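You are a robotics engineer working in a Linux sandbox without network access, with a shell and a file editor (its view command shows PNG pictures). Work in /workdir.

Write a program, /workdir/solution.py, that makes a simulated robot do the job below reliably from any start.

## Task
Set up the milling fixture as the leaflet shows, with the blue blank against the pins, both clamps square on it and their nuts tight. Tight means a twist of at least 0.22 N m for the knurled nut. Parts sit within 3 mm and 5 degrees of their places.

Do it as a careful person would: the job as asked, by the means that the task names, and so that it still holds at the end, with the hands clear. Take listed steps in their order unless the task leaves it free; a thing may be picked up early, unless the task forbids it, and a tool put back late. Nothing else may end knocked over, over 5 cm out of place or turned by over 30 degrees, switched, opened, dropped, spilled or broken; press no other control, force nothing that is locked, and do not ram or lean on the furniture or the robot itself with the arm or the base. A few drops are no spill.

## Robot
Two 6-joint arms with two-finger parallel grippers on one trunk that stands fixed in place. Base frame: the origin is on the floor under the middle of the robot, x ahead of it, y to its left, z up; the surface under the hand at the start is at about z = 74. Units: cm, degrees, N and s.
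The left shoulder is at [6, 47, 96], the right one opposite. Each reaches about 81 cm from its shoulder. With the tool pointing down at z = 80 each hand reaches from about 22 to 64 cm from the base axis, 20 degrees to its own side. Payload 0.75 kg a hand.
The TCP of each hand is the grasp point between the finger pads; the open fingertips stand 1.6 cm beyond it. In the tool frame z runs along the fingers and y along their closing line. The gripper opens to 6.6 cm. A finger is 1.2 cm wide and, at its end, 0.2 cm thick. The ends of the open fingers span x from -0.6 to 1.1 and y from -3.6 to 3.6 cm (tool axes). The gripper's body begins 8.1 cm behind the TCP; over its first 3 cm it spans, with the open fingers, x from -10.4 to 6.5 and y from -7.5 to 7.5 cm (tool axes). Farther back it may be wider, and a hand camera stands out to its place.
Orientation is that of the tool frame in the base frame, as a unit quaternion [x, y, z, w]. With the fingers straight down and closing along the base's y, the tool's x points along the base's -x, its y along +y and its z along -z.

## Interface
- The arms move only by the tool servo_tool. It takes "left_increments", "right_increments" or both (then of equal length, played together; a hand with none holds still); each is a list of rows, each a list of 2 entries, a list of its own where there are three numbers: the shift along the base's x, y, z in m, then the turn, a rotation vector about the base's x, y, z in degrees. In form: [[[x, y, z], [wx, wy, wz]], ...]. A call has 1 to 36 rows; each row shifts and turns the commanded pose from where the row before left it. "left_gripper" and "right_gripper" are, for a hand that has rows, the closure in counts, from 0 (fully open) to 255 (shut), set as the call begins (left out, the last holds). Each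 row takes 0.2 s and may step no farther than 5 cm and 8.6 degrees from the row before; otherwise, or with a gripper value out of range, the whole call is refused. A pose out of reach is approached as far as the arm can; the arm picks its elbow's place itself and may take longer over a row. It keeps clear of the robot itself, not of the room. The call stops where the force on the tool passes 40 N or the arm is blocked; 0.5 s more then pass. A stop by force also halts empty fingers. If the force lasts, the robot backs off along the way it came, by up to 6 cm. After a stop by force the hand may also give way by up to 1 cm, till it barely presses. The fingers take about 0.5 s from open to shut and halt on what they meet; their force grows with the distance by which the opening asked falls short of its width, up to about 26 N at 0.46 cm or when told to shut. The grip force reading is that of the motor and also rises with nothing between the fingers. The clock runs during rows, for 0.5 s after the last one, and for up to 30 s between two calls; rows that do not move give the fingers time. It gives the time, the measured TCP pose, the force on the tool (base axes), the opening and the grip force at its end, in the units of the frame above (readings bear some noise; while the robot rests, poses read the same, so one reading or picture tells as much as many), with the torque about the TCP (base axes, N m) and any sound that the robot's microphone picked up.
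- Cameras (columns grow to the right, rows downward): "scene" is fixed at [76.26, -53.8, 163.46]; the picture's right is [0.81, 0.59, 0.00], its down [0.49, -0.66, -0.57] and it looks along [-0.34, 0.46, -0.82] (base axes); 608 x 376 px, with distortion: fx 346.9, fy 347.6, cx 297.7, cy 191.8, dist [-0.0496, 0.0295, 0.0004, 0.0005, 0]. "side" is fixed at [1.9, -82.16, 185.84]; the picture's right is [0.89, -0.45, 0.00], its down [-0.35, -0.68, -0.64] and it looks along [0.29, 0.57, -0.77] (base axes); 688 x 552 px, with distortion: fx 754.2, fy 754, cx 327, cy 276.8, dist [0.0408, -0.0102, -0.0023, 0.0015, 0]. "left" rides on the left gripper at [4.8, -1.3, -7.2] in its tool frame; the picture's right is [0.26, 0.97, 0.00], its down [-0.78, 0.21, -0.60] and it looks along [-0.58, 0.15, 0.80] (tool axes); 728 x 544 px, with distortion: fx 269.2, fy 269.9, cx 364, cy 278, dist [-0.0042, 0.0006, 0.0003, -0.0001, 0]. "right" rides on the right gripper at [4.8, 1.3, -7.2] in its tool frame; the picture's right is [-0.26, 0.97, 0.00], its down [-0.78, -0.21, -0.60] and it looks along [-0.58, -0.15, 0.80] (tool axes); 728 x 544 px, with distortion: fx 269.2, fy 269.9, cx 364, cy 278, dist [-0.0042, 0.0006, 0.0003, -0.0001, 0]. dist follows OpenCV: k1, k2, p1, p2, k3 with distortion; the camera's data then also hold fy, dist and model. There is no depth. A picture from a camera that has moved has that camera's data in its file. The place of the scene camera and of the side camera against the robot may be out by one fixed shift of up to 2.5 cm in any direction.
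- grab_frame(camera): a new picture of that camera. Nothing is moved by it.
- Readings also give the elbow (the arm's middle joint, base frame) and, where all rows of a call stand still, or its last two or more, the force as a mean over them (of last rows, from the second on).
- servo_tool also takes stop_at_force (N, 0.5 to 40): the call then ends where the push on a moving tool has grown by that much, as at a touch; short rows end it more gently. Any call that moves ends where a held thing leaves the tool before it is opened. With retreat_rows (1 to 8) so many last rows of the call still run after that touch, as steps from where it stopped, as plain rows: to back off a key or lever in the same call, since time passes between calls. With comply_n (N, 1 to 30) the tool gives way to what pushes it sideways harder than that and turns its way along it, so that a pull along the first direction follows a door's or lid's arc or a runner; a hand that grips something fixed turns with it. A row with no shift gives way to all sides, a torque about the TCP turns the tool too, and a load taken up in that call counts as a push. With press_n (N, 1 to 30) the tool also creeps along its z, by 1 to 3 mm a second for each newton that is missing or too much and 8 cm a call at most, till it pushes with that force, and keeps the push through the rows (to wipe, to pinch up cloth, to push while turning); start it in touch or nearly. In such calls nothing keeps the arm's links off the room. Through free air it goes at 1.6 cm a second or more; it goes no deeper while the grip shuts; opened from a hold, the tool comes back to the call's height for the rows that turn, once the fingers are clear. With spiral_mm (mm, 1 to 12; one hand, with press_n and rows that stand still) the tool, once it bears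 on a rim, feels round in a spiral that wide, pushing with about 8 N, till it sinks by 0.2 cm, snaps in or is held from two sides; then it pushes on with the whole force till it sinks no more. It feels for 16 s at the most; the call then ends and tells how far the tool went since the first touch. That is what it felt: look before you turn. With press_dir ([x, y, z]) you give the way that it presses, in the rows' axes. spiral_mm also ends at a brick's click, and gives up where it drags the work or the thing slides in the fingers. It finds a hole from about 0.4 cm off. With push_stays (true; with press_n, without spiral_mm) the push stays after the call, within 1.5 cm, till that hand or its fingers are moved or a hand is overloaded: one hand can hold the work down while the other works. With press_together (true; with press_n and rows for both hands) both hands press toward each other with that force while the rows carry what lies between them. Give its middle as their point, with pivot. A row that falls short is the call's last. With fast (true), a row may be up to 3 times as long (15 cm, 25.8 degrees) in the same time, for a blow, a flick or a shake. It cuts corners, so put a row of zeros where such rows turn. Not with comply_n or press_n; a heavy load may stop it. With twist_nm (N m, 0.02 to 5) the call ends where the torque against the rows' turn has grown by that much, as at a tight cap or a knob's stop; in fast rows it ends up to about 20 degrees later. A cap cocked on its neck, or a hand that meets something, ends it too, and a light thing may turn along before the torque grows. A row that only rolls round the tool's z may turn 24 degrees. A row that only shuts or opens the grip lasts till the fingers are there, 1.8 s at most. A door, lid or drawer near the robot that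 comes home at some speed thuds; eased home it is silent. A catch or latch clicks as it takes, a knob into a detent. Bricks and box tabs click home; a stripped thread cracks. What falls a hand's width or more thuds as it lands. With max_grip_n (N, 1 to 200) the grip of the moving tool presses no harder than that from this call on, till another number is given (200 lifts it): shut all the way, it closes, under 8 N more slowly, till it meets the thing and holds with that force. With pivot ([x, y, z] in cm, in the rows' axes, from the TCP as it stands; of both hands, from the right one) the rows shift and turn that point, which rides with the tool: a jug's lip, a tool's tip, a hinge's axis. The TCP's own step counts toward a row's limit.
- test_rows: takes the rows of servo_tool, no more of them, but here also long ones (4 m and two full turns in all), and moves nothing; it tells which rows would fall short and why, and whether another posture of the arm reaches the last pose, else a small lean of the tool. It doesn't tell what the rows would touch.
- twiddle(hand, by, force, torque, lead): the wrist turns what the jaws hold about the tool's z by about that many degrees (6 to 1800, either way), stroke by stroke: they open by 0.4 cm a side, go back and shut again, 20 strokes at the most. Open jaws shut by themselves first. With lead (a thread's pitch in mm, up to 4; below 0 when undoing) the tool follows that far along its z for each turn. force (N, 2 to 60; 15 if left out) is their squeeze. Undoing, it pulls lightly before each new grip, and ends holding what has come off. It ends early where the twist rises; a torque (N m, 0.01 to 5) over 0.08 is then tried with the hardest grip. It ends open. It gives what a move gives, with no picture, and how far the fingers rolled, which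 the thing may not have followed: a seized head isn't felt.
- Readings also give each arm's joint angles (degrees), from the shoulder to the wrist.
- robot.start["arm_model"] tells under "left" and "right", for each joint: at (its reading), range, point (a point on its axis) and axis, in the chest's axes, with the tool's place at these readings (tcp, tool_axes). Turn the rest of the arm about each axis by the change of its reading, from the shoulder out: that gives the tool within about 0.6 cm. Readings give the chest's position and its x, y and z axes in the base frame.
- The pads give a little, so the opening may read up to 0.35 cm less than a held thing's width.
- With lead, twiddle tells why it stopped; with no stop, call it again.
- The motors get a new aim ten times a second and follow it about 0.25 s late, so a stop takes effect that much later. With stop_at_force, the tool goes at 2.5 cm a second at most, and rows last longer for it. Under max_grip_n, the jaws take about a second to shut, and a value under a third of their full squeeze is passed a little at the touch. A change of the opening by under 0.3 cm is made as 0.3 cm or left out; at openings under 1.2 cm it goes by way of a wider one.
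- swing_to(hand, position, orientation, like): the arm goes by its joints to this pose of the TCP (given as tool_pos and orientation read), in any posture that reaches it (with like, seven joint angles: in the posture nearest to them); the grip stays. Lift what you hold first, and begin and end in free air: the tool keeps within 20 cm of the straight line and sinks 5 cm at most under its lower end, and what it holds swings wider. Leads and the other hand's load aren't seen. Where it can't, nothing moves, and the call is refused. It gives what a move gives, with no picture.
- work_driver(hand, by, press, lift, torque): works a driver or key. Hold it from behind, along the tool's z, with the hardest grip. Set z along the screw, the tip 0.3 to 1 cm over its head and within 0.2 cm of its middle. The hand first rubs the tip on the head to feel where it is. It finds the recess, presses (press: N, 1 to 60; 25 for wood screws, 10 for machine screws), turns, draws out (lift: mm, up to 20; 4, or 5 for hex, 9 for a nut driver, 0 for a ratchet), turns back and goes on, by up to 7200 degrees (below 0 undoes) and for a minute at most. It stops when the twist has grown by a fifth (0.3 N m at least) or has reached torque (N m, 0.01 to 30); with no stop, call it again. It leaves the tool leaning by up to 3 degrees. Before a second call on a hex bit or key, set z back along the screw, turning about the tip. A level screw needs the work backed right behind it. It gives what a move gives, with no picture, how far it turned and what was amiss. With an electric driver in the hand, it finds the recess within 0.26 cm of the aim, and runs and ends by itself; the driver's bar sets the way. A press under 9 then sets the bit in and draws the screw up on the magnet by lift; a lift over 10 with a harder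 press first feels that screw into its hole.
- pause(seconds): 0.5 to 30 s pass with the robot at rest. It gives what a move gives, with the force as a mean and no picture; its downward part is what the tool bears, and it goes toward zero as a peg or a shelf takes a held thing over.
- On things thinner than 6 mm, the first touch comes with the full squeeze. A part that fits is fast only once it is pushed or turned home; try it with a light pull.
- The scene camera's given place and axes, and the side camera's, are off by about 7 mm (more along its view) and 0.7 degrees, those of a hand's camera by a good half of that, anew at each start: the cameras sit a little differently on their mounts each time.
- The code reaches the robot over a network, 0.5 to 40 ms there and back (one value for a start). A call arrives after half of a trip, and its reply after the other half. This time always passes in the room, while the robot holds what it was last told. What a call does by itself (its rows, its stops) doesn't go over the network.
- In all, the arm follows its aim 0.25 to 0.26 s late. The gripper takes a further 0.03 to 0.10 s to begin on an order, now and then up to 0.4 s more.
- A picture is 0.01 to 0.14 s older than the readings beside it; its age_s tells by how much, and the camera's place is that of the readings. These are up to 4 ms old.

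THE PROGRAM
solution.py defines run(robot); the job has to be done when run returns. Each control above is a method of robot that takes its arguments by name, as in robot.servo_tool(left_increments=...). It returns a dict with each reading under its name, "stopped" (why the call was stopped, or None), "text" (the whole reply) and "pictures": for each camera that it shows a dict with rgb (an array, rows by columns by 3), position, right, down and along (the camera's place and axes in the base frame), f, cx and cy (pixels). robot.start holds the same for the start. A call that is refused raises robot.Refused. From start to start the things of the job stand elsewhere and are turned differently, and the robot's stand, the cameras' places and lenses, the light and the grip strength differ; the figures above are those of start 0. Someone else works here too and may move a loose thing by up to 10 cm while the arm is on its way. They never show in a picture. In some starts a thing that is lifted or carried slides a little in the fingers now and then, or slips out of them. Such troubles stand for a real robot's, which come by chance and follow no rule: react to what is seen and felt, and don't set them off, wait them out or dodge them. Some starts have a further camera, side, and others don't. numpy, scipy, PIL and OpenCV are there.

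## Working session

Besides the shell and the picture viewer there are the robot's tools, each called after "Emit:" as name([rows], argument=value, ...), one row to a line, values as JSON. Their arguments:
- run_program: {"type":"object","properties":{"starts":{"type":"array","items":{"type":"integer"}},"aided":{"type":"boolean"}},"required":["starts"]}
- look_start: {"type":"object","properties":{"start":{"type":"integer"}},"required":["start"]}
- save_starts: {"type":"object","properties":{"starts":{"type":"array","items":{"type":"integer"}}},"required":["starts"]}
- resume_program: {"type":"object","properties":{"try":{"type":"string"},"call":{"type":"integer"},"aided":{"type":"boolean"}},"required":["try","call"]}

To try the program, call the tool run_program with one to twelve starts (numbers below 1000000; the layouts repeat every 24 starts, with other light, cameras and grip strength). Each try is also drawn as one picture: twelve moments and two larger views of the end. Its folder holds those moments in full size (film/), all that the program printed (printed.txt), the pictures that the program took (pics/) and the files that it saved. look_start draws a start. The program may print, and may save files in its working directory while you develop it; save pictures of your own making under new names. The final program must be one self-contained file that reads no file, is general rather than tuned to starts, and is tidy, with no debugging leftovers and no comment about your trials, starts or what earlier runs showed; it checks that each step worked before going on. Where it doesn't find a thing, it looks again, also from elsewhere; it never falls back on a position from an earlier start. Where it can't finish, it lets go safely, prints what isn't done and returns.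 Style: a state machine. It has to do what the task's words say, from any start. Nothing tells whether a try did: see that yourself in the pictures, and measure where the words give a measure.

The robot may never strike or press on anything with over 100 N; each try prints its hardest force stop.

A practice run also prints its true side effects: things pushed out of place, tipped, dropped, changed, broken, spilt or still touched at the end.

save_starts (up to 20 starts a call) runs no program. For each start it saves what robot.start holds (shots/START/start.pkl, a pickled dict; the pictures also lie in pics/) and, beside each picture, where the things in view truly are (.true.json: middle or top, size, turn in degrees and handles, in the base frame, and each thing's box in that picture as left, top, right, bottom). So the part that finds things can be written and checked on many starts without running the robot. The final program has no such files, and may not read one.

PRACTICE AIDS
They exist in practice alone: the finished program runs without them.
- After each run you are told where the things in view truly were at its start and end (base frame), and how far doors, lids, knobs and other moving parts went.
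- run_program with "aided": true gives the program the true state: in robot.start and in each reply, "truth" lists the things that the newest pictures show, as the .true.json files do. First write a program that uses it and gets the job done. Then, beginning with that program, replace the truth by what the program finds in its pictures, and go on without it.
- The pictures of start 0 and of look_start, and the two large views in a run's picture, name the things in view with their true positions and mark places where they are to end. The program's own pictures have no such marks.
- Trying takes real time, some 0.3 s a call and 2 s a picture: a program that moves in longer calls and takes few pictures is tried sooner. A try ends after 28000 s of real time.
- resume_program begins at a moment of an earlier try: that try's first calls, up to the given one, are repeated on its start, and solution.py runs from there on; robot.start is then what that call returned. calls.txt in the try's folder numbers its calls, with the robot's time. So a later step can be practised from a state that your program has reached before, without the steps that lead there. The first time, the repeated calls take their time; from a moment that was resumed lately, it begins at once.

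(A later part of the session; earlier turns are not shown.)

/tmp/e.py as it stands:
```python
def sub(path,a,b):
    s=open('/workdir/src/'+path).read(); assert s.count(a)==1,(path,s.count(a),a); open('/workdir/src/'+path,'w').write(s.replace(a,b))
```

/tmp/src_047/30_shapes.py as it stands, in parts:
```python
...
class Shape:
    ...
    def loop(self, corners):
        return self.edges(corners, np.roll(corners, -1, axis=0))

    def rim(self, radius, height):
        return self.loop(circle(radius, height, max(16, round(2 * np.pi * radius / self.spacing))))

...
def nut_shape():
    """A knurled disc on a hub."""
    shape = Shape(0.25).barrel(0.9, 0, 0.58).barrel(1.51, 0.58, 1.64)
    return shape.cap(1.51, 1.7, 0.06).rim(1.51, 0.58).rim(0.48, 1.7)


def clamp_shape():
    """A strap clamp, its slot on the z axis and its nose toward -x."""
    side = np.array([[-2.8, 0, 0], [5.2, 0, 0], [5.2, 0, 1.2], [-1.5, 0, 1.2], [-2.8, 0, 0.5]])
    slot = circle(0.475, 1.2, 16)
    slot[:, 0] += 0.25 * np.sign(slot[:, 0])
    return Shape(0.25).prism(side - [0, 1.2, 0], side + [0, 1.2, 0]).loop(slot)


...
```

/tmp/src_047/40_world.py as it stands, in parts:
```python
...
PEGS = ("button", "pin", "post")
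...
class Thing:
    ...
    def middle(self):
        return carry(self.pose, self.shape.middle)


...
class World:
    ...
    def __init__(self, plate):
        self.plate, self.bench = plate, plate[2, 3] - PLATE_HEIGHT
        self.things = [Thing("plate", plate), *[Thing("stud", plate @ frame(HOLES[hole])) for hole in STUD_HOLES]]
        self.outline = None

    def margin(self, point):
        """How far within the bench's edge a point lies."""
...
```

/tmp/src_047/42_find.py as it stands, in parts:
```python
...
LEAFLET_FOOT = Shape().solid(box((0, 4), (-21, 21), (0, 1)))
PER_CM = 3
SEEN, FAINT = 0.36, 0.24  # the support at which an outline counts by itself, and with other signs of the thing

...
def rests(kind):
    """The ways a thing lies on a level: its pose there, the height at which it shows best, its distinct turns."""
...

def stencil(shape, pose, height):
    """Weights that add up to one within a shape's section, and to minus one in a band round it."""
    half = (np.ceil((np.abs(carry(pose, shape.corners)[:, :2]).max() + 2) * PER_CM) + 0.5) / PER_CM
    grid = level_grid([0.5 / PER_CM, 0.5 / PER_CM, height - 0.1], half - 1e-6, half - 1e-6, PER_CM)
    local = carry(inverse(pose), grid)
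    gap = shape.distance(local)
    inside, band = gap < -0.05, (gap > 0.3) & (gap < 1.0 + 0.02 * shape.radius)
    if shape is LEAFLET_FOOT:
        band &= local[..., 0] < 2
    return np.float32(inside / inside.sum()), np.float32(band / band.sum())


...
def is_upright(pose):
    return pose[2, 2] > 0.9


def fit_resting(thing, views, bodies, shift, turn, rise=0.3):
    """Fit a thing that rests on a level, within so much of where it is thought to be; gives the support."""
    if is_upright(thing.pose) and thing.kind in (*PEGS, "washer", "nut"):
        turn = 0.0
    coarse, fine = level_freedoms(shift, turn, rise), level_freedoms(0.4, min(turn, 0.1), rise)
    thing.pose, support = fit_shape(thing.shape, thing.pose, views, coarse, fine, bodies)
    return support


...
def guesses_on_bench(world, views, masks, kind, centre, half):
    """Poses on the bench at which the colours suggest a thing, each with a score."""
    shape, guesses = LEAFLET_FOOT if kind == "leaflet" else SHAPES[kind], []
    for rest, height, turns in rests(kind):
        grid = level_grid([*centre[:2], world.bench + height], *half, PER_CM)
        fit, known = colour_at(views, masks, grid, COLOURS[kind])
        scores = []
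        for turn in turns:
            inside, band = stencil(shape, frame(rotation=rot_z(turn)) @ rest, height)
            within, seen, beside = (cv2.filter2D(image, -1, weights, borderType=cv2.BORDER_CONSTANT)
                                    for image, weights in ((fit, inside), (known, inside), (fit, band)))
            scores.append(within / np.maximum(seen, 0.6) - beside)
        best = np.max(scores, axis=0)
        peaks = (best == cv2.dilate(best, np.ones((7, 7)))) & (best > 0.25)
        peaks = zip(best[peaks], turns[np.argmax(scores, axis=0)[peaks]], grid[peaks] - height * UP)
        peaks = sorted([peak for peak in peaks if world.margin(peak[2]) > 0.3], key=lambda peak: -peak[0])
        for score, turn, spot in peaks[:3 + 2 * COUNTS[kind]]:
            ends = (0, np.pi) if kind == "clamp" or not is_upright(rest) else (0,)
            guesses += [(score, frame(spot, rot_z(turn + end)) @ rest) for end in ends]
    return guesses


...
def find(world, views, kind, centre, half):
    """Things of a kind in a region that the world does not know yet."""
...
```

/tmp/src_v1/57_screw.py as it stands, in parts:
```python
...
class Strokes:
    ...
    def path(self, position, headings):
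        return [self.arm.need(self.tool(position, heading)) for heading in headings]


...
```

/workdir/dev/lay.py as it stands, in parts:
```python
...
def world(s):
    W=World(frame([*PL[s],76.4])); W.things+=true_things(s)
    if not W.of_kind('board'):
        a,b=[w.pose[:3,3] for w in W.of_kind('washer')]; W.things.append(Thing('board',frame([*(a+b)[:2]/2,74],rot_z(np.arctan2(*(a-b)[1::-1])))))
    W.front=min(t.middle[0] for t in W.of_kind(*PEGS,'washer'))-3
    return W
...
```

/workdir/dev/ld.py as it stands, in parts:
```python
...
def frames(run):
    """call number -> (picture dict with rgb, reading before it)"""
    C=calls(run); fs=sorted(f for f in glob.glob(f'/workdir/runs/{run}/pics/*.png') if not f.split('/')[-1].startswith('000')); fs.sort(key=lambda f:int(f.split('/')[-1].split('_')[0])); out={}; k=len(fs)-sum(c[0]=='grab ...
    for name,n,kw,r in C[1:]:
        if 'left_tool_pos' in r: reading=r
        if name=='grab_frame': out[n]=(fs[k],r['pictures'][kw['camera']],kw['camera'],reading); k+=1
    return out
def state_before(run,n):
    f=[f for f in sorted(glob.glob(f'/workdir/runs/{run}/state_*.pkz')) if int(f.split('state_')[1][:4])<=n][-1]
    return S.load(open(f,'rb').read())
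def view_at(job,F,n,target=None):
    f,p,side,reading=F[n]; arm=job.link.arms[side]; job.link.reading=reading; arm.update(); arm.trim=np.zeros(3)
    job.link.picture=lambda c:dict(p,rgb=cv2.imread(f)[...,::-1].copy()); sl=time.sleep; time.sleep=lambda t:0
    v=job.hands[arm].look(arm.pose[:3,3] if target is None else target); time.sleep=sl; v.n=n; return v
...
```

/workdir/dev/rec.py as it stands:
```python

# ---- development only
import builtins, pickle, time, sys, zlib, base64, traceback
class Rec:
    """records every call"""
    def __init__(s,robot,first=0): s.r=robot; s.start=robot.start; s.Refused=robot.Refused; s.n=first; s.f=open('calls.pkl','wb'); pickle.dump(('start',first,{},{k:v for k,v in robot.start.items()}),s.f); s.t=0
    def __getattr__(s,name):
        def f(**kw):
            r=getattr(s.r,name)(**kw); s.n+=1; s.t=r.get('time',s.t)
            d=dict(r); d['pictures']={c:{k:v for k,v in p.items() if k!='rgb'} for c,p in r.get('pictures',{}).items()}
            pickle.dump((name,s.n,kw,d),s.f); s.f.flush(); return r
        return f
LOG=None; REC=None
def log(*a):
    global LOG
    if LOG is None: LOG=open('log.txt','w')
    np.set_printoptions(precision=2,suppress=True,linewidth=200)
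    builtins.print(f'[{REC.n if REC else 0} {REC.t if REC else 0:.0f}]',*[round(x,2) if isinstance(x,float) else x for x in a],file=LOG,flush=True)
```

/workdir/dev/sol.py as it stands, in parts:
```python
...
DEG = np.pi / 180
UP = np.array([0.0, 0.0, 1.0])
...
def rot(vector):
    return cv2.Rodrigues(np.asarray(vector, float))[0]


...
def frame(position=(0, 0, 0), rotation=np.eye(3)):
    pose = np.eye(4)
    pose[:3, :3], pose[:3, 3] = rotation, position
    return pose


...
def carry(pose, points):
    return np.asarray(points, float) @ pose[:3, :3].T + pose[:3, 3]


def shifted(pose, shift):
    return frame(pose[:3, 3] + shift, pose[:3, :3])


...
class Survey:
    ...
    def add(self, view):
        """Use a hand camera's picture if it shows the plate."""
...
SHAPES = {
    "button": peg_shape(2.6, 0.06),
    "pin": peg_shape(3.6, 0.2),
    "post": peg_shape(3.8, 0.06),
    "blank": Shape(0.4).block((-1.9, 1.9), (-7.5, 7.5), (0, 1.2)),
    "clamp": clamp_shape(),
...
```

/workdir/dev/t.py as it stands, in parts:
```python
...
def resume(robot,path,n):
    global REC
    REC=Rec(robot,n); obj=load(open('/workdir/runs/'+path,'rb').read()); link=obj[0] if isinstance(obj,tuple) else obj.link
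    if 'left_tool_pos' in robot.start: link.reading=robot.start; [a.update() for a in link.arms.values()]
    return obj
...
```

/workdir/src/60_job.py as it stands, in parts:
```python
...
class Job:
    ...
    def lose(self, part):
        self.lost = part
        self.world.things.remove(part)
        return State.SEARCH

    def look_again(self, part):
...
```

View /tmp/m.png

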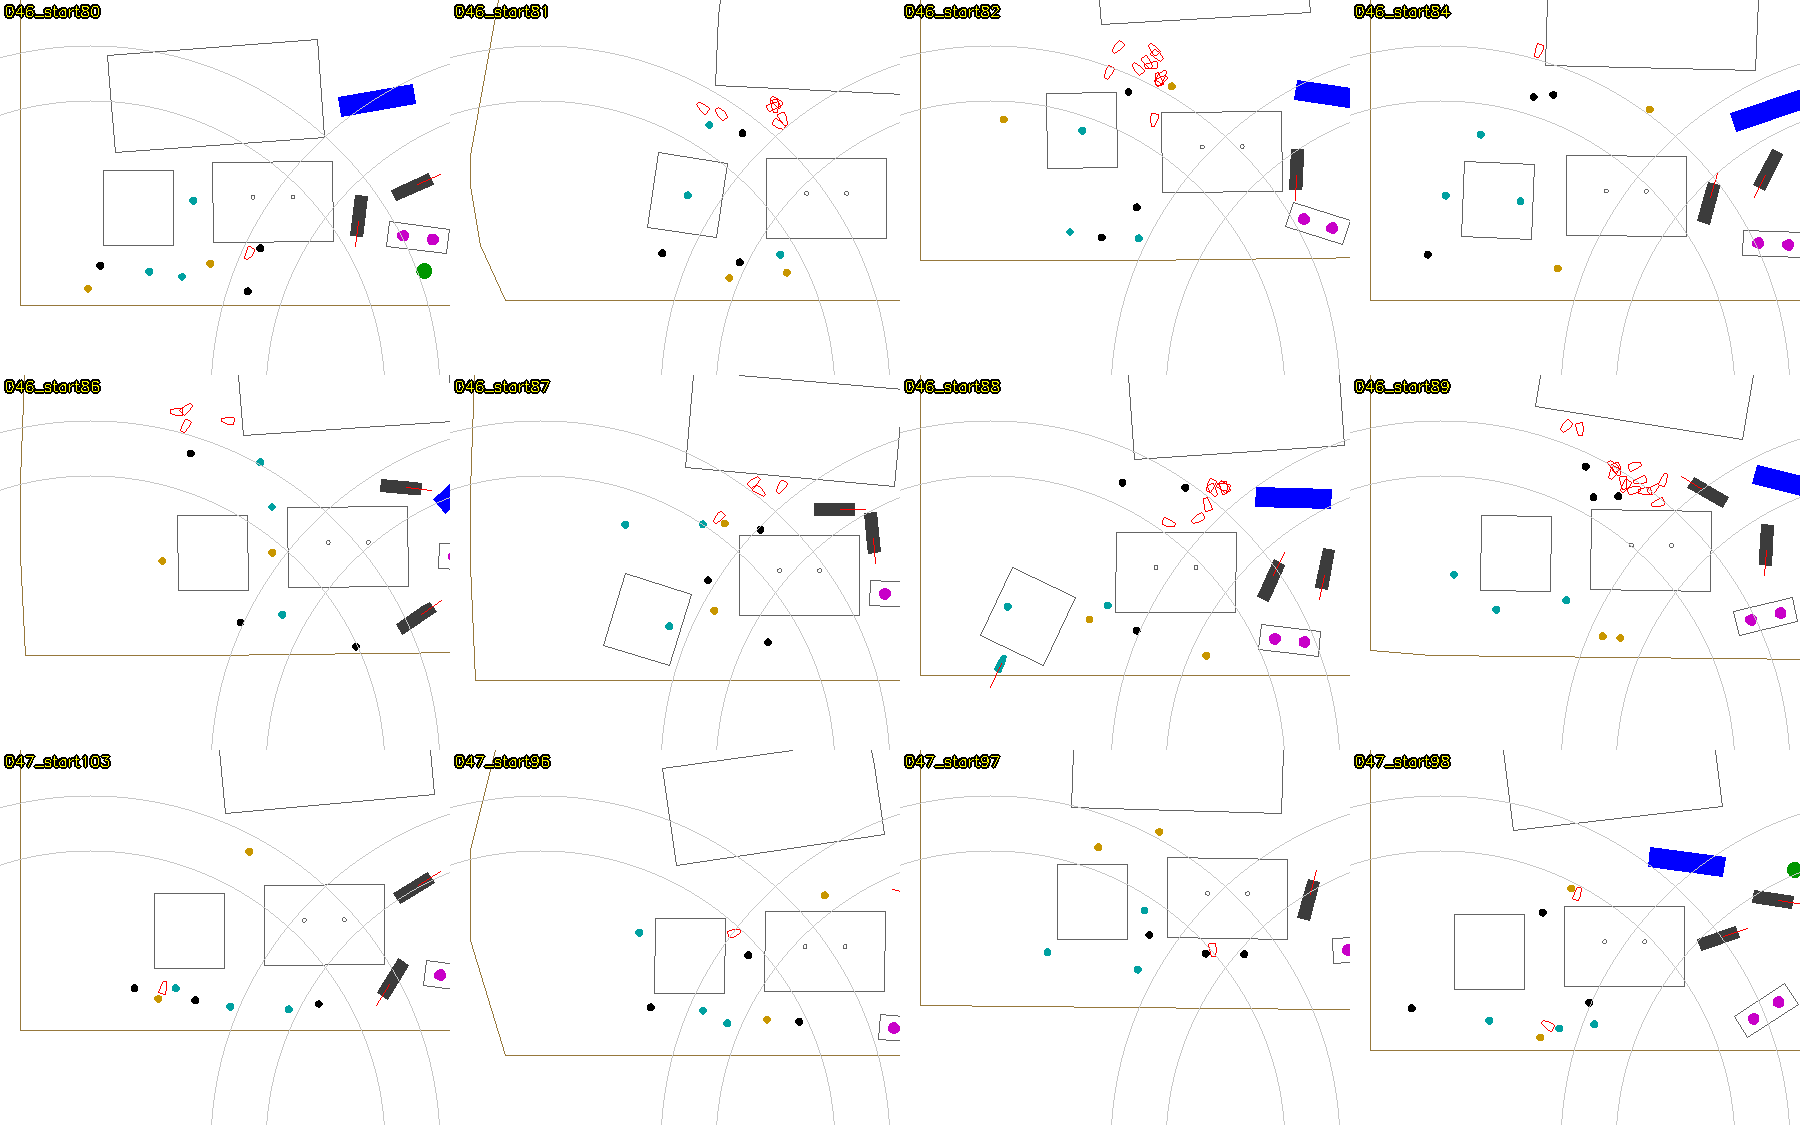

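```bash
cd /workdir; cp -r src /tmp/src_048; cat dev/t48.py; cat src/45_scout.py; cat dev/exp.sh; cat dev/x8.py | head -40; cat dev/t.py; ls runs/048_start116/*.pkz | tr '\n' ' '
```

```text
# regression test of the survey's detection
import sys; sys.path.insert(0,'/workdir/dev')
from ld import *
import warnings; warnings.simplefilter('error',RuntimeWarning)
for run in sys.argv[1:]:
    n0=int(sorted(glob.glob(f'/workdir/runs/{run}/state_*.pkz'))[0].split('state_')[1][:4]); job=state_before(run,n0); F=frames(run); views=[]
    for n in F:
        if n<=n0:
            f,p,side,reading=F[n]; arm=job.link.arms[side]; job.link.reading=reading; arm.update(); arm.trim=np.zeros(3)
            v=View(dict(p,rgb=cv2.imread(f)[...,::-1].copy())); v.arm,v.opening=arm,arm.width; views.append(arm.place(v))
    old=[(t.kind,t.middle) for t in job.world.things[3:]]; job.world.things=job.world.things[:3]; job.take_stock(views,COUNTS); W=job.world
    print(run,'missing',{k:c-len(W.of_kind(k)) for k,c in COUNTS.items() if len(W.of_kind(k))<c},'new',[(t.kind,*t.middle.round(1).tolist()) for t in W.things[3:] if not any(k==t.kind and np.linalg.norm(m-t.middle)<.5 for k,m in old)],flush=True)

# ---------------------------------------------------------------- looking round

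BENCH = 74.0
# Place, heading and lean of the left hand; the right one mirrors them.
PARKED = ((28, 46, 97), 0, 0)
LOOKOUTS = (((38, 10, 94), -35, 6), ((30, 8, 94), -50, 0), ((29, 27, 95), -15, 0), ((44, 27, 95), -25, 15),
            ((46, 38, 95), -45, 0), ((46, 46, 95), 0, 15), ((30, 38, 95), -20, 0), PARKED)
PLATE_VIEWS = ((0, 0), (55, 5), (35, 30), (0, 40), (-35, 30), (-55, 5), (0, -20))


def posted(arm, post, swivel=0):
    (x, y, z), heading, lean = post
    side = np.sign(arm.shoulder[1])
    return tool_frame([x, side * y, z], side * (heading + swivel) * DEG, lean * DEG)


def view_pose(arm, target, distance, heading, lean, lowest):
    """A pose in reach, near the wished one, from which the camera sees a point clear of the fingers; or None."""
    sight = np.array([-np.sin(20 * DEG), 0, np.cos(20 * DEG)])
    changes = itertools.product(range(-30, 41, 5), range(0, 22, 2))
    for tilt, back in sorted(changes, key=lambda change: abs(change[0]) / 5 + change[1] / 2):
        tool = tool_frame((0, 0, 0), heading, lean + tilt * DEG)
        tool = shifted(tool, target - carry(tool, arm.mount[:3, 3] + (distance + back) * sight))
        if tool[2, 3] > lowest and arm.solve(tool, -4 * DEG) is not None:
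            return tool
    return None


def calibrate(arm, survey):
    """Look at the plate from many sides; gives the pictures."""
    views = []
    for post in LOOKOUTS:
        arm.swing(posted(arm, post))
        views.append(arm.look())
        if survey.add(views[-1]):
            break
    else:
        raise Trouble(f"the {arm.side} hand's camera does not find the plate")
    survey.solve()
    for heading, lean in PLATE_VIEWS:
        centre = survey.plate[:3, 3]
        tool = view_pose(arm, centre, 20, arm.bearing(centre) + heading * DEG, lean * DEG, BENCH + 12)
        if tool is not None:
            arm.swing(tool)
            views.append(arm.look())
            if survey.add(views[-1]):
                survey.solve()
    return views


def scan(arm, posts, swivel=0):
    views = []
    for post in posts:
        arm.swing(posted(arm, post, swivel), **arm.opened(FULL_OPENING))
        views.append(arm.look())
    return views
#!/bin/bash
cd /workdir; sed '/^def run(robot):/,$d' dev/hook.py > /tmp/h.py; echo "CANDS=$1" > /tmp/p.py; bash dev/build.sh dev/rec.py dev/t.py /tmp/h.py /tmp/p.py dev/x31.py
def run(robot):
    link,survey,views=resume(robot,'013_start8/'+[f for f in __import__('os').listdir('/workdir/runs/013_start8') if f.endswith('pkz')][0],60)
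    pl,out,th=pickle.load(open('/workdir/dev/w/w_013_start8.pkl','rb')); W=World(pl); W.outline=out; W.things=[Thing(*t) for t in th]
    arm=link.arms['right']; arm.in_step=False; hand=Hand(arm,W); hook()
    def truth(name): return [(t['centre'],t['yaw']) for t in REC.grab_frame(camera='right')['truth'] if name in t['name']]
    def drag(part,point,lean,force,length,direction=None,slant=0):
        c=carry(part.pose,point); d=unit((arm.shoulder-c)*[1,1,0]) if direction is None else unit(np.array(direction,float))
        tool=tool_frame(c,arm.bearing(c),lean*DEG); low=carry(tool,FINGERS[1].corners)[:4]; low=low[low[:,2].argmin()]
        tool=shifted(tool,c-low)
        hand.travel(shifted(tool,2*UP),**arm.opened(0)); log('before',truth(part.kind))
        arm.line(tool,.8,free=False); p0=arm.pose
        try:
            arm.send([],rest=4,press_n=force,press_dir=[0,0,-1]); log('pressed',mm((arm.pose-p0)[:3,3]),link.reading['right_force'])
            for f in range(3):
                r=link.call('servo_tool',right_increments=[[list(length*d/3/4/100),[0,0,0]]]*4,press_n=force,press_dir=[0,0,-1]); log('  ',(arm.pose-p0)[:3,3],r['right_force'],r['stopped'],truth(part.kind))
        except Stopped as e: log('stop',e)
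        log('drag',part.kind,lean,force,length*d,'hand moved',(arm.pose-p0)[:3,3],link.reading['right_force'])
        arm.in_step=False; hand.lift(3); log('after',truth(part.kind))
        t=min([t for t in REC.grab_frame(camera='right')['truth'] if part.kind in t['name']],key=lambda t:np.hypot(*(np.array(t['centre'])-part.middle)[:2]))
        part.pose=frame([*t['centre'][:2],W.bench],rot_z((t['yaw']+90)*DEG))@frame([-part.shape.middle[0],0,0])
    try:
        b=W.of_kind('blank')[0]
        def end(): return min(([0,s*5.8,1.2] for s in(1,-1)),key=lambda p:np.linalg.norm(carry(b.pose,p)-arm.shoulder))
        drag(b,end(),37,6,7); drag(b,end(),30,12,6); drag(b,end(),20,4,5,(0,-1,0)); drag(b,end(),20,12,5,(1,-1,0))
        c=min(W.of_kind('clamp'),key=lambda t:-t.middle[0]); drag(c,[3.5,0,1.2],10,6,4,(1,0,0))
    except Exception: log(traceback.format_exc())

# ---- development only: helpers for experiments
SHOTS=[]; CLASSES=('Arm','Link','View','Survey','Thing','World','Job','Hold','Place','Carry','Drag','Step','Hand','State','Wrench')
def draw(view,items,centre,half=70,scale=2.9,text=''):
    c=view.project(centre); M=np.array([[scale,0,(half-c[0])*scale],[0,scale,(half-c[1])*scale]]); n=int(2*half*scale)
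    im=cv2.warpAffine(view.rgb,M,(n,n),flags=cv2.INTER_CUBIC); im=np.uint8(255*(im/255)**.75)
    for k,(shape,pose) in enumerate(items):
        for p in (Trace(view,shape,pose).pixels@M[:,:2].T+M[:,2])[::2]: cv2.circle(im,(int(p[0]*16),int(p[1]*16)),16,[(0,255,0),(255,0,255)][k%2],-1,cv2.LINE_AA,4)
    text=f'{REC.n} {text}'; cv2.putText(im,text,(4,16),0,.5,(0,0,0),3); cv2.putText(im,text,(4,16),0,.5,(255,255,0),1)
    cv2.imwrite(f'dbg_{REC.n:04d}_{len(SHOTS):03d}.jpg',im[...,::-1]); SHOTS.append(1)
class Pick(pickle.Pickler):
    def persistent_id(s,o):
        if isinstance(o,Rec): return 'robot'
        for k,v in [*SHAPES.items(),*FINGERS.items()]:
            if o is v: return ('shape',k)
class Unpick(pickle.Unpickler):
    def persistent_load(s,i): return REC if i=='robot' else {**SHAPES,**FINGERS}[i[1]]
    def find_class(s,m,n): return globals()[n] if n in CLASSES else super().find_class(m,n)
def save(obj,name=''):
    import io
    main=sys.modules.setdefault(Arm.__module__,type(sys)('m'))
    for n in CLASSES:
        if n in globals(): setattr(main,n,globals()[n])
    f=io.BytesIO(); Pick(f).dump(obj); open(f'state_{REC.n:04d}{name}.pkz','wb').write(zlib.compress(f.getvalue()))
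def load(data):
    import io
    obj=Unpick(io.BytesIO(zlib.decompress(data))).load()
    for a in (obj[0] if isinstance(obj,tuple) else obj.link).arms.values(): 
        a.__dict__.setdefault('trim',np.zeros(3)); a.__dict__.setdefault('failed',[])
        if a.__dict__.pop('sense',None) is not None: a.lag=np.array([[0, 0.3, 0, 0], [-1.28, 0.18, 0.58, -0.9], [-0.6, 0.3, 0.15, -1.0],[-0.9, 0.15, 0, -2], [-0.6, 0.1, 0, -2], [0, 0.3, 0, 0]])*DEG
    return obj
def resume(robot,path,n):
    global REC
    REC=Rec(robot,n); obj=load(open('/workdir/runs/'+path,'rb').read()); link=obj[0] if isinstance(obj,tuple) else obj.link
    if 'left_tool_pos' in robot.start: link.reading=robot.start; [a.update() for a in link.arms.values()]
    return obj
def truth_things(world,s):
    import glob,json
    th={}
    for f in glob.glob(f'/workdir/shots/{s}/pics/*.true.json'):
        for t in json.load(open(f))['things']: th[(t['name'],tuple(t['centre']))]=t
    for t in th.values():
        k={'rest button':'button','locating pin':'pin','heel post':'post','blued blank':'blank','strap clamp':'clamp','thick washer':'washer','knurled nut':'nut','pin stand':'stand','washer board':'board'}[t['name']]
        R=rot_z((t['yaw']+(90 if k in('blank','clamp') else 0))*DEG)
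        P=frame([*t['centre'][:2],t['foot_top_z'][0]-74+world.bench],R)@frame([-SHAPES[k].middle[0],0,0])
        world.things.append(Thing(k,P))
def mm(v): return (np.array(v)*10).round(1)
def resume_any(robot,cands):
    """cands: (run, call, ...) ; picks the one whose recorded time matches"""
    best=None
    for c in cands:
        f=open(f'/workdir/runs/{c[0]}/calls.pkl','rb'); t=None
        try:
            while True:
                name,n,kw,r=pickle.load(f)
                if n<=c[1] and 'time' in r: t=r
        except EOFError: pass
        d=abs(t['time']-robot.start.get('time',t['time']))+sum(np.abs(np.array(t[k])-robot.start[k]).sum() for k in ('left_tool_pos','right_tool_pos') if k in robot.start)
        if 'pictures' in robot.start and robot.start['pictures']:
            p=list(robot.start['pictures'].values())[0]; q=list(r_at(c).get('pictures',{}).values())
            d+=abs(p['f']-q[0]['f'])*100 if q else 1e3
        if best is None or d<best[0]: best=(d,c)
    c=best[1]; return resume(robot,f'{c[0]}/state_{c[1]:04d}.pkz',c[1]),c
def r_at(c):
    f=open(f'/workdir/runs/{c[0]}/calls.pkl','rb')
    while True:
        name,n,kw,r=pickle.load(f)
        if n==c[1]: return r
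runs/048_start116/state_0066.pkz runs/048_start116/state_0087.pkz runs/048_start116/state_0103.pkz runs/048_start116/state_0119.pkz runs/048_start116/state_0137.pkz runs/048_start116/state_0155.pkz runs/048_start116/state_0169.pkz runs/048_start116/state_0184.pkz runs/048_start116/state_0201.pkz runs/048_start116/state_0215.pkz runs/048_start116/state_0229.pkz runs/048_start116/state_0249.pkz runs/048_start116/state_0254.pkz runs/048_start116/state_0257.pkz runs/048_start116/state_0263.pkz runs/048_start116/state_0283.pkz runs/048_start116/state_0302.pkz runs/048_start116/state_0318.pkz runs/048_start116/state_0332.pkz runs/048_start116/state_0345.pkz runs/048_start116/state_0349.pkz runs/048_start116/state_0470.pkz runs/048_start116/state_0476.pkz runs/048_start116/state_0479.pkz runs/048_start116/state_0533.pkz runs/048_start116/state_0535.pkz runs/048_start116/state_0582.pkz runs/048_start116/state_0584.pkz runs/048_start116/state_0631.pkz runs/048_start116/state_0633.pkz 
```

```bash
cd /workdir; python3 - <<'E'
exec(open('/tmp/e.py').read())
sub('42_find.py','''def stencil(shape, pose, height):''','''def tumbled_rests(kind):
    """The further ways in which a part may lie after a fall, in the form of its usual rests."""
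    shape, ways = SHAPES[kind], []
    for turn in TUMBLES.get(kind, ()):
        pose = frame(rotation=rot(np.multiply(turn, DEG))) @ frame(-shape.middle)
        half = -carry(pose, shape.corners)[:, 2].min()
        ways.append((shifted(pose, half * UP), half + 0.2, np.arange(0, 360, 12) * DEG))
    return ways


def stencil(shape, pose, height):''')
sub('42_find.py','''PER_CM = 3
''','''# The turns from upright by which a part may come to lie; the first is the way from which a hand can right it.
TUMBLES = {"nut": ((0, 90, 0), (180, 0, 0)), "clamp": ((0, 90, 0), (180, 0, 0), (90, 0, 0), (-90, 0, 0))}
PER_CM = 3
''')
sub('42_find.py','''    for rest, height, turns in rests(kind):
        grid''','''    for rest, height, turns in rests(kind) + (tumbled_rests(kind) if kind in world.upset else []):
        grid''')
sub('42_find.py','''    if is_upright(thing.pose) and thing.kind in (*PEGS, "washer", "nut"):''','''    if abs(thing.pose[2, 2]) > 0.9 and thing.kind in (*PEGS, "washer", "nut"):''')
sub('40_world.py','''        self.outline = None
''','''        self.outline = None
        self.upset = set()  # the kinds of which a part has been lost, and may have tumbled
''')
sub('60_job.py','''        self.world.things.remove(part)
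''','''        self.world.things.remove(part)
        self.world.upset.add(part.kind)
''')
s=open('dev/t.py').read()
s=s.replace("    return obj\ndef resume(","    if getattr(obj,'world',None): obj.world.__dict__.setdefault('upset',set())\n    return obj\ndef resume(")
open('dev/t.py','w').write(s)
E
bash dev/build.sh dev/rec.py dev/t.py; cat > dev/t63.py <<'E'
# local searches for nut/clamp: which rest wins
import sys,re; sys.path.insert(0,'/workdir/dev')
from ld import *
def name(p): return 'up' if p[2,2]>.9 else 'flip' if p[2,2]<-.9 else 'side' if abs(p[2,1])>.9 and False else f'lie({p[2,0]:.0f},{p[2,1]:.0f})'
cases=[]
for f in sorted(glob.glob('/workdir/runs/0*/log.txt')):
    run=f.split('/')[-2]
    if run[:3] not in ('030','032','035','045','046','047','048'): continue
    kind=None
    for l in open(f):
        m=re.match(r'\[(\d+) \d+\] ===== (\d+|DRAG) (\w+)',l)
        if m: kind=m[3]; fresh=True
        m=re.match(r'\[(\d+) \d+\] \w+ -> SEARCH',l)
        if m and kind in TUMBLES and fresh: cases.append((run,int(m[1]),kind)); fresh=False
k=int(sys.argv[1]); ims=[]
for run,n,kind in cases[k::2]:
    job=state_before(run,n); F=frames(run); W=job.world
    if job.lost is None: continue
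    spot=np.r_[job.lost.middle[:2],W.bench]; views=[view_at(job,F,i,spot) for i in [i for i in F if i>n][:3]]
    W.upset.add(kind); log=[]; fr=S.fit_resting
    def spy(t,*a,**k): r=fr(t,*a,**k); log.append((r,t)); return r
    S.fit_resting=spy; t0=time.time(); found=find(W,views,kind,spot,(15,15)); S.fit_resting=fr
    print(run,n,kind,f'{time.time()-t0:.0f}s',[(name(t.pose),t.middle.round(1).tolist()) for t in found])
    for t in found[:1]:
        best={}
        for r,o in log:
            if np.linalg.norm(o.middle-t.middle)<2: best[name(o.pose)]=max(best.get(name(o.pose),0),round(float(r),2))
        print('     ',best,flush=True)
E
(python3 dev/t63.py 0 > /tmp/a0 2>&1 & python3 dev/t63.py 1 > /tmp/a1 2>&1; wait); cat /tmp/a0 /tmp/a1
```

```text
030_start44 305 clamp 7s [('up', [59.3, -25.6, 74.6])]
      {'up': 0.72, 'flip': 0.64, 'lie(0,1)': 0.2, 'lie(0,-1)': 0.21}
030_start46 385 nut 0s [('up', [51.3, 3.6, 82.0])]
      {'up': 0.51}
030_start46 669 nut 0s [('flip', [33.5, 0.1, 75.2])]
      {'up': 0.72, 'lie(-1,0)': 0.28, 'flip': 0.73}
030_start46 959 nut 1s [('flip', [33.3, 0.7, 75.2])]
      {'up': 0.71, 'lie(-1,0)': 0.29, 'flip': 0.73}
030_start49 608 clamp 7s [('up', [43.1, 1.2, 74.5])]
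      {'up': 0.77, 'flip': 0.73, 'lie(0,1)': 0.3, 'lie(0,-1)': 0.26}
032_start61 511 nut 1s [('flip', [53.4, -35.1, 75.2])]
      {'up': 0.6, 'lie(-1,0)': 0.26, 'flip': 0.67}
032_start62 268 clamp 7s [('up', [60.7, -24.0, 74.5])]
      {'up': 0.72, 'flip': 0.7, 'lie(0,1)': 0.28, 'lie(0,-1)': 0.3}
046_start81 296 clamp 7s [('up', [44.0, -36.6, 74.5])]
      {'up': 0.73, 'flip': 0.68, 'lie(0,1)': 0.32, 'lie(0,-1)': 0.36}
046_start86 254 clamp 14s [('up', [61.4, -24.5, 74.6])]
      {'up': 0.77, 'flip': 0.73, 'lie(0,1)': 0.28, 'lie(0,-1)': 0.3}
047_start103 393 nut 1s [('flip', [57.5, -26.4, 75.2])]
      {'up': 0.65, 'lie(-1,0)': 0.25, 'flip': 0.74}
047_start99 313 clamp 6s [('up', [42.9, -15.1, 74.5])]
      {'up': 0.83, 'flip': 0.76, 'lie(0,1)': 0.37, 'lie(0,-1)': 0.35}
048_start116 479 nut 1s [('lie(-1,0)', [50.3, -49.7, 75.5])]
      {'up': 0.21, 'lie(-1,0)': 0.51, 'flip': 0.27}
048_start121 301 clamp 6s [('up', [58.8, -31.4, 74.6])]
      {'up': 0.78, 'flip': 0.74, 'lie(0,1)': 0.32, 'lie(0,-1)': 0.36}
030_start46 269 clamp 7s [('up', [34.4, -6.0, 74.6])]
      {'up': 0.74, 'lie(-1,0)': 0.03, 'flip': 0.65, 'lie(0,1)': 0.25, 'lie(0,-1)': 0.27}
030_start46 513 nut 1s [('flip', [33.2, -2.6, 75.3])]
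      {'up': 0.7, 'lie(-1,0)': 0.26, 'flip': 0.75}
030_start46 798 nut 0s [('flip', [33.3, 0.3, 75.2])]
      {'up': 0.71, 'lie(-1,0)': 0.32, 'flip': 0.73}
030_start49 594 clamp 6s [('up', [45.3, 0.6, 74.4])]
      {'up': 0.66, 'lie(-1,0)': 0.02, 'flip': 0.59, 'lie(0,1)': 0.29, 'lie(0,-1)': 0.3}
032_start61 285 clamp 9s [('up', [31.2, -3.9, 74.6])]
      {'up': 0.81, 'flip': 0.73, 'lie(0,1)': 0.31, 'lie(0,-1)': 0.33}
032_start62 256 clamp 10s [('up', [63.8, -19.6, 74.5])]
      {'up': 0.71, 'lie(-1,0)': 0.05, 'flip': 0.68, 'lie(0,1)': 0.27, 'lie(0,-1)': 0.29}
045_start79 280 clamp 6s [('up', [55.2, -19.1, 74.5])]
      {'up': 0.73, 'flip': 0.7, 'lie(0,1)': 0.4, 'lie(0,-1)': 0.37}
046_start86 242 clamp 9s [('up', [64.1, -20.0, 74.6])]
      {'up': 0.76, 'lie(-1,0)': 0.05, 'flip': 0.71, 'lie(0,1)': 0.27, 'lie(0,-1)': 0.29}
047_start103 328 clamp 9s [('up', [55.2, -19.2, 74.5])]
      {'up': 0.79, 'flip': 0.75, 'lie(0,1)': 0.4, 'lie(0,-1)': 0.37}
047_start92 582 nut 1s [('flip', [50.2, -51.8, 75.4])]
      {'up': 0.63, 'lie(-1,0)': 0.12, 'flip': 0.73}
048_start116 257 clamp 4s [('flip', [62.0, -27.6, 74.6])]
      {'up': 0.64, 'flip': 0.77, 'lie(0,1)': 0.31, 'lie(0,-1)': 0.33}
048_start117 320 clamp 4s [('up', [35.2, -3.3, 74.6])]
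      {'up': 0.78, 'flip': 0.68, 'lie(0,1)': 0.38, 'lie(0,-1)': 0.41}
```

```bash
cd /workdir; python3 - <<'E'
exec(open('/tmp/e.py').read())
sub('30_shapes.py','''.rim(1.51, 0.58).rim(0.48, 1.7)''','''.rim(1.51, 0.58).rim(0.48, 1.7).rim(0.9, 0).rim(0.48, 0)''')
sub('30_shapes.py','''side + [0, 1.2, 0]).loop(slot)''','''side + [0, 1.2, 0]).loop(slot).loop(slot * [1, 1, 0])''')
E
bash dev/build.sh dev/rec.py dev/t.py; (python3 dev/t63.py 0 > /tmp/a0 2>&1 & python3 dev/t63.py 1 > /tmp/a1 2>&1; wait); cat /tmp/a0 /tmp/a1 | paste - - | sed "s/'lie(0.*//" | sort -k3,3 | cut -c1-150
```

```text
030_start44 305 clamp 7s [('up', [59.3, -25.6, 74.6])]	      {'up': 0.72, 'lie(-1,0)': 0.09, 'flip': 0.67, 
030_start46 269 clamp 7s [('up', [34.4, -6.0, 74.6])]	      {'up': 0.74, 'flip': 0.67, 
030_start49 594 clamp 6s [('up', [45.3, 0.6, 74.4])]	      {'up': 0.66, 'lie(-1,0)': 0.02, 'flip': 0.62, 
030_start49 608 clamp 8s [('up', [43.1, 1.2, 74.5])]	      {'up': 0.77, 'flip': 0.73, 
032_start61 285 clamp 9s [('up', [31.2, -3.9, 74.6])]	      {'up': 0.81, 'flip': 0.74, 
032_start62 256 clamp 11s [('up', [63.8, -19.6, 74.5])]	      {'up': 0.71, 'lie(-1,0)': 0.05, 'flip': 0.69, 
032_start62 268 clamp 7s [('up', [60.7, -24.0, 74.5])]	      {'up': 0.72, 'lie(-1,0)': 0.11, 'flip': 0.71, 
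045_start79 280 clamp 7s [('up', [55.2, -19.1, 74.5])]	      {'up': 0.73, 'flip': 0.71, 
046_start81 296 clamp 7s [('up', [44.0, -36.6, 74.5])]	      {'up': 0.73, 'flip': 0.68, 
046_start86 242 clamp 10s [('up', [64.1, -20.0, 74.6])]	      {'up': 0.76, 'lie(-1,0)': 0.05, 'flip': 0.73, 
046_start86 254 clamp 14s [('up', [61.4, -24.5, 74.6])]	      {'up': 0.77, 'flip': 0.74, 
047_start103 328 clamp 8s [('up', [55.2, -19.2, 74.5])]	      {'up': 0.79, 'flip': 0.75, 
047_start99 313 clamp 6s [('up', [42.9, -15.1, 74.5])]	      {'up': 0.83, 'flip': 0.77, 
048_start116 257 clamp 4s [('flip', [62.0, -27.6, 74.6])]	      {'up': 0.64, 'flip': 0.77, 
048_start117 320 clamp 4s [('up', [35.2, -3.3, 74.6])]	      {'up': 0.78, 'flip': 0.7, 
048_start121 301 clamp 6s [('up', [58.8, -31.4, 74.6])]	      {'up': 0.78, 'flip': 0.74, 
030_start46 385 nut 0s [('up', [51.3, 3.6, 82.0])]	      {'up': 0.51}
030_start46 513 nut 1s [('up', [33.1, -2.7, 74.8])]	      {'up': 0.7, 'lie(-1,0)': 0.25, 'flip': 0.45}
030_start46 669 nut 1s [('up', [33.4, 0.1, 74.7])]	      {'up': 0.72, 'lie(-1,0)': 0.27, 'flip': 0.43}
030_start46 798 nut 0s [('up', [33.3, 0.2, 74.8])]	      {'up': 0.71, 'lie(-1,0)': 0.29, 'flip': 0.42}
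030_start46 959 nut 1s [('up', [33.2, 0.7, 74.7])]	      {'up': 0.71, 'lie(-1,0)': 0.28, 'flip': 0.43}
032_start61 511 nut 1s [('up', [53.3, -35.1, 74.8])]	      {'up': 0.6, 'lie(-1,0)': 0.21, 'flip': 0.42}
047_start103 393 nut 1s [('up', [57.5, -26.5, 74.7])]	      {'up': 0.65, 'lie(-1,0)': 0.25, 'flip': 0.44}
047_start92 582 nut 1s [('up', [50.2, -51.8, 74.9])]	      {'up': 0.63, 'lie(-1,0)': 0.2, 'flip': 0.44}
048_start116 479 nut 1s [('lie(-1,0)', [50.2, -49.7, 75.5])]	      {'up': 0.21, 'lie(-1,0)': 0.5, 'flip': 0.18}
```

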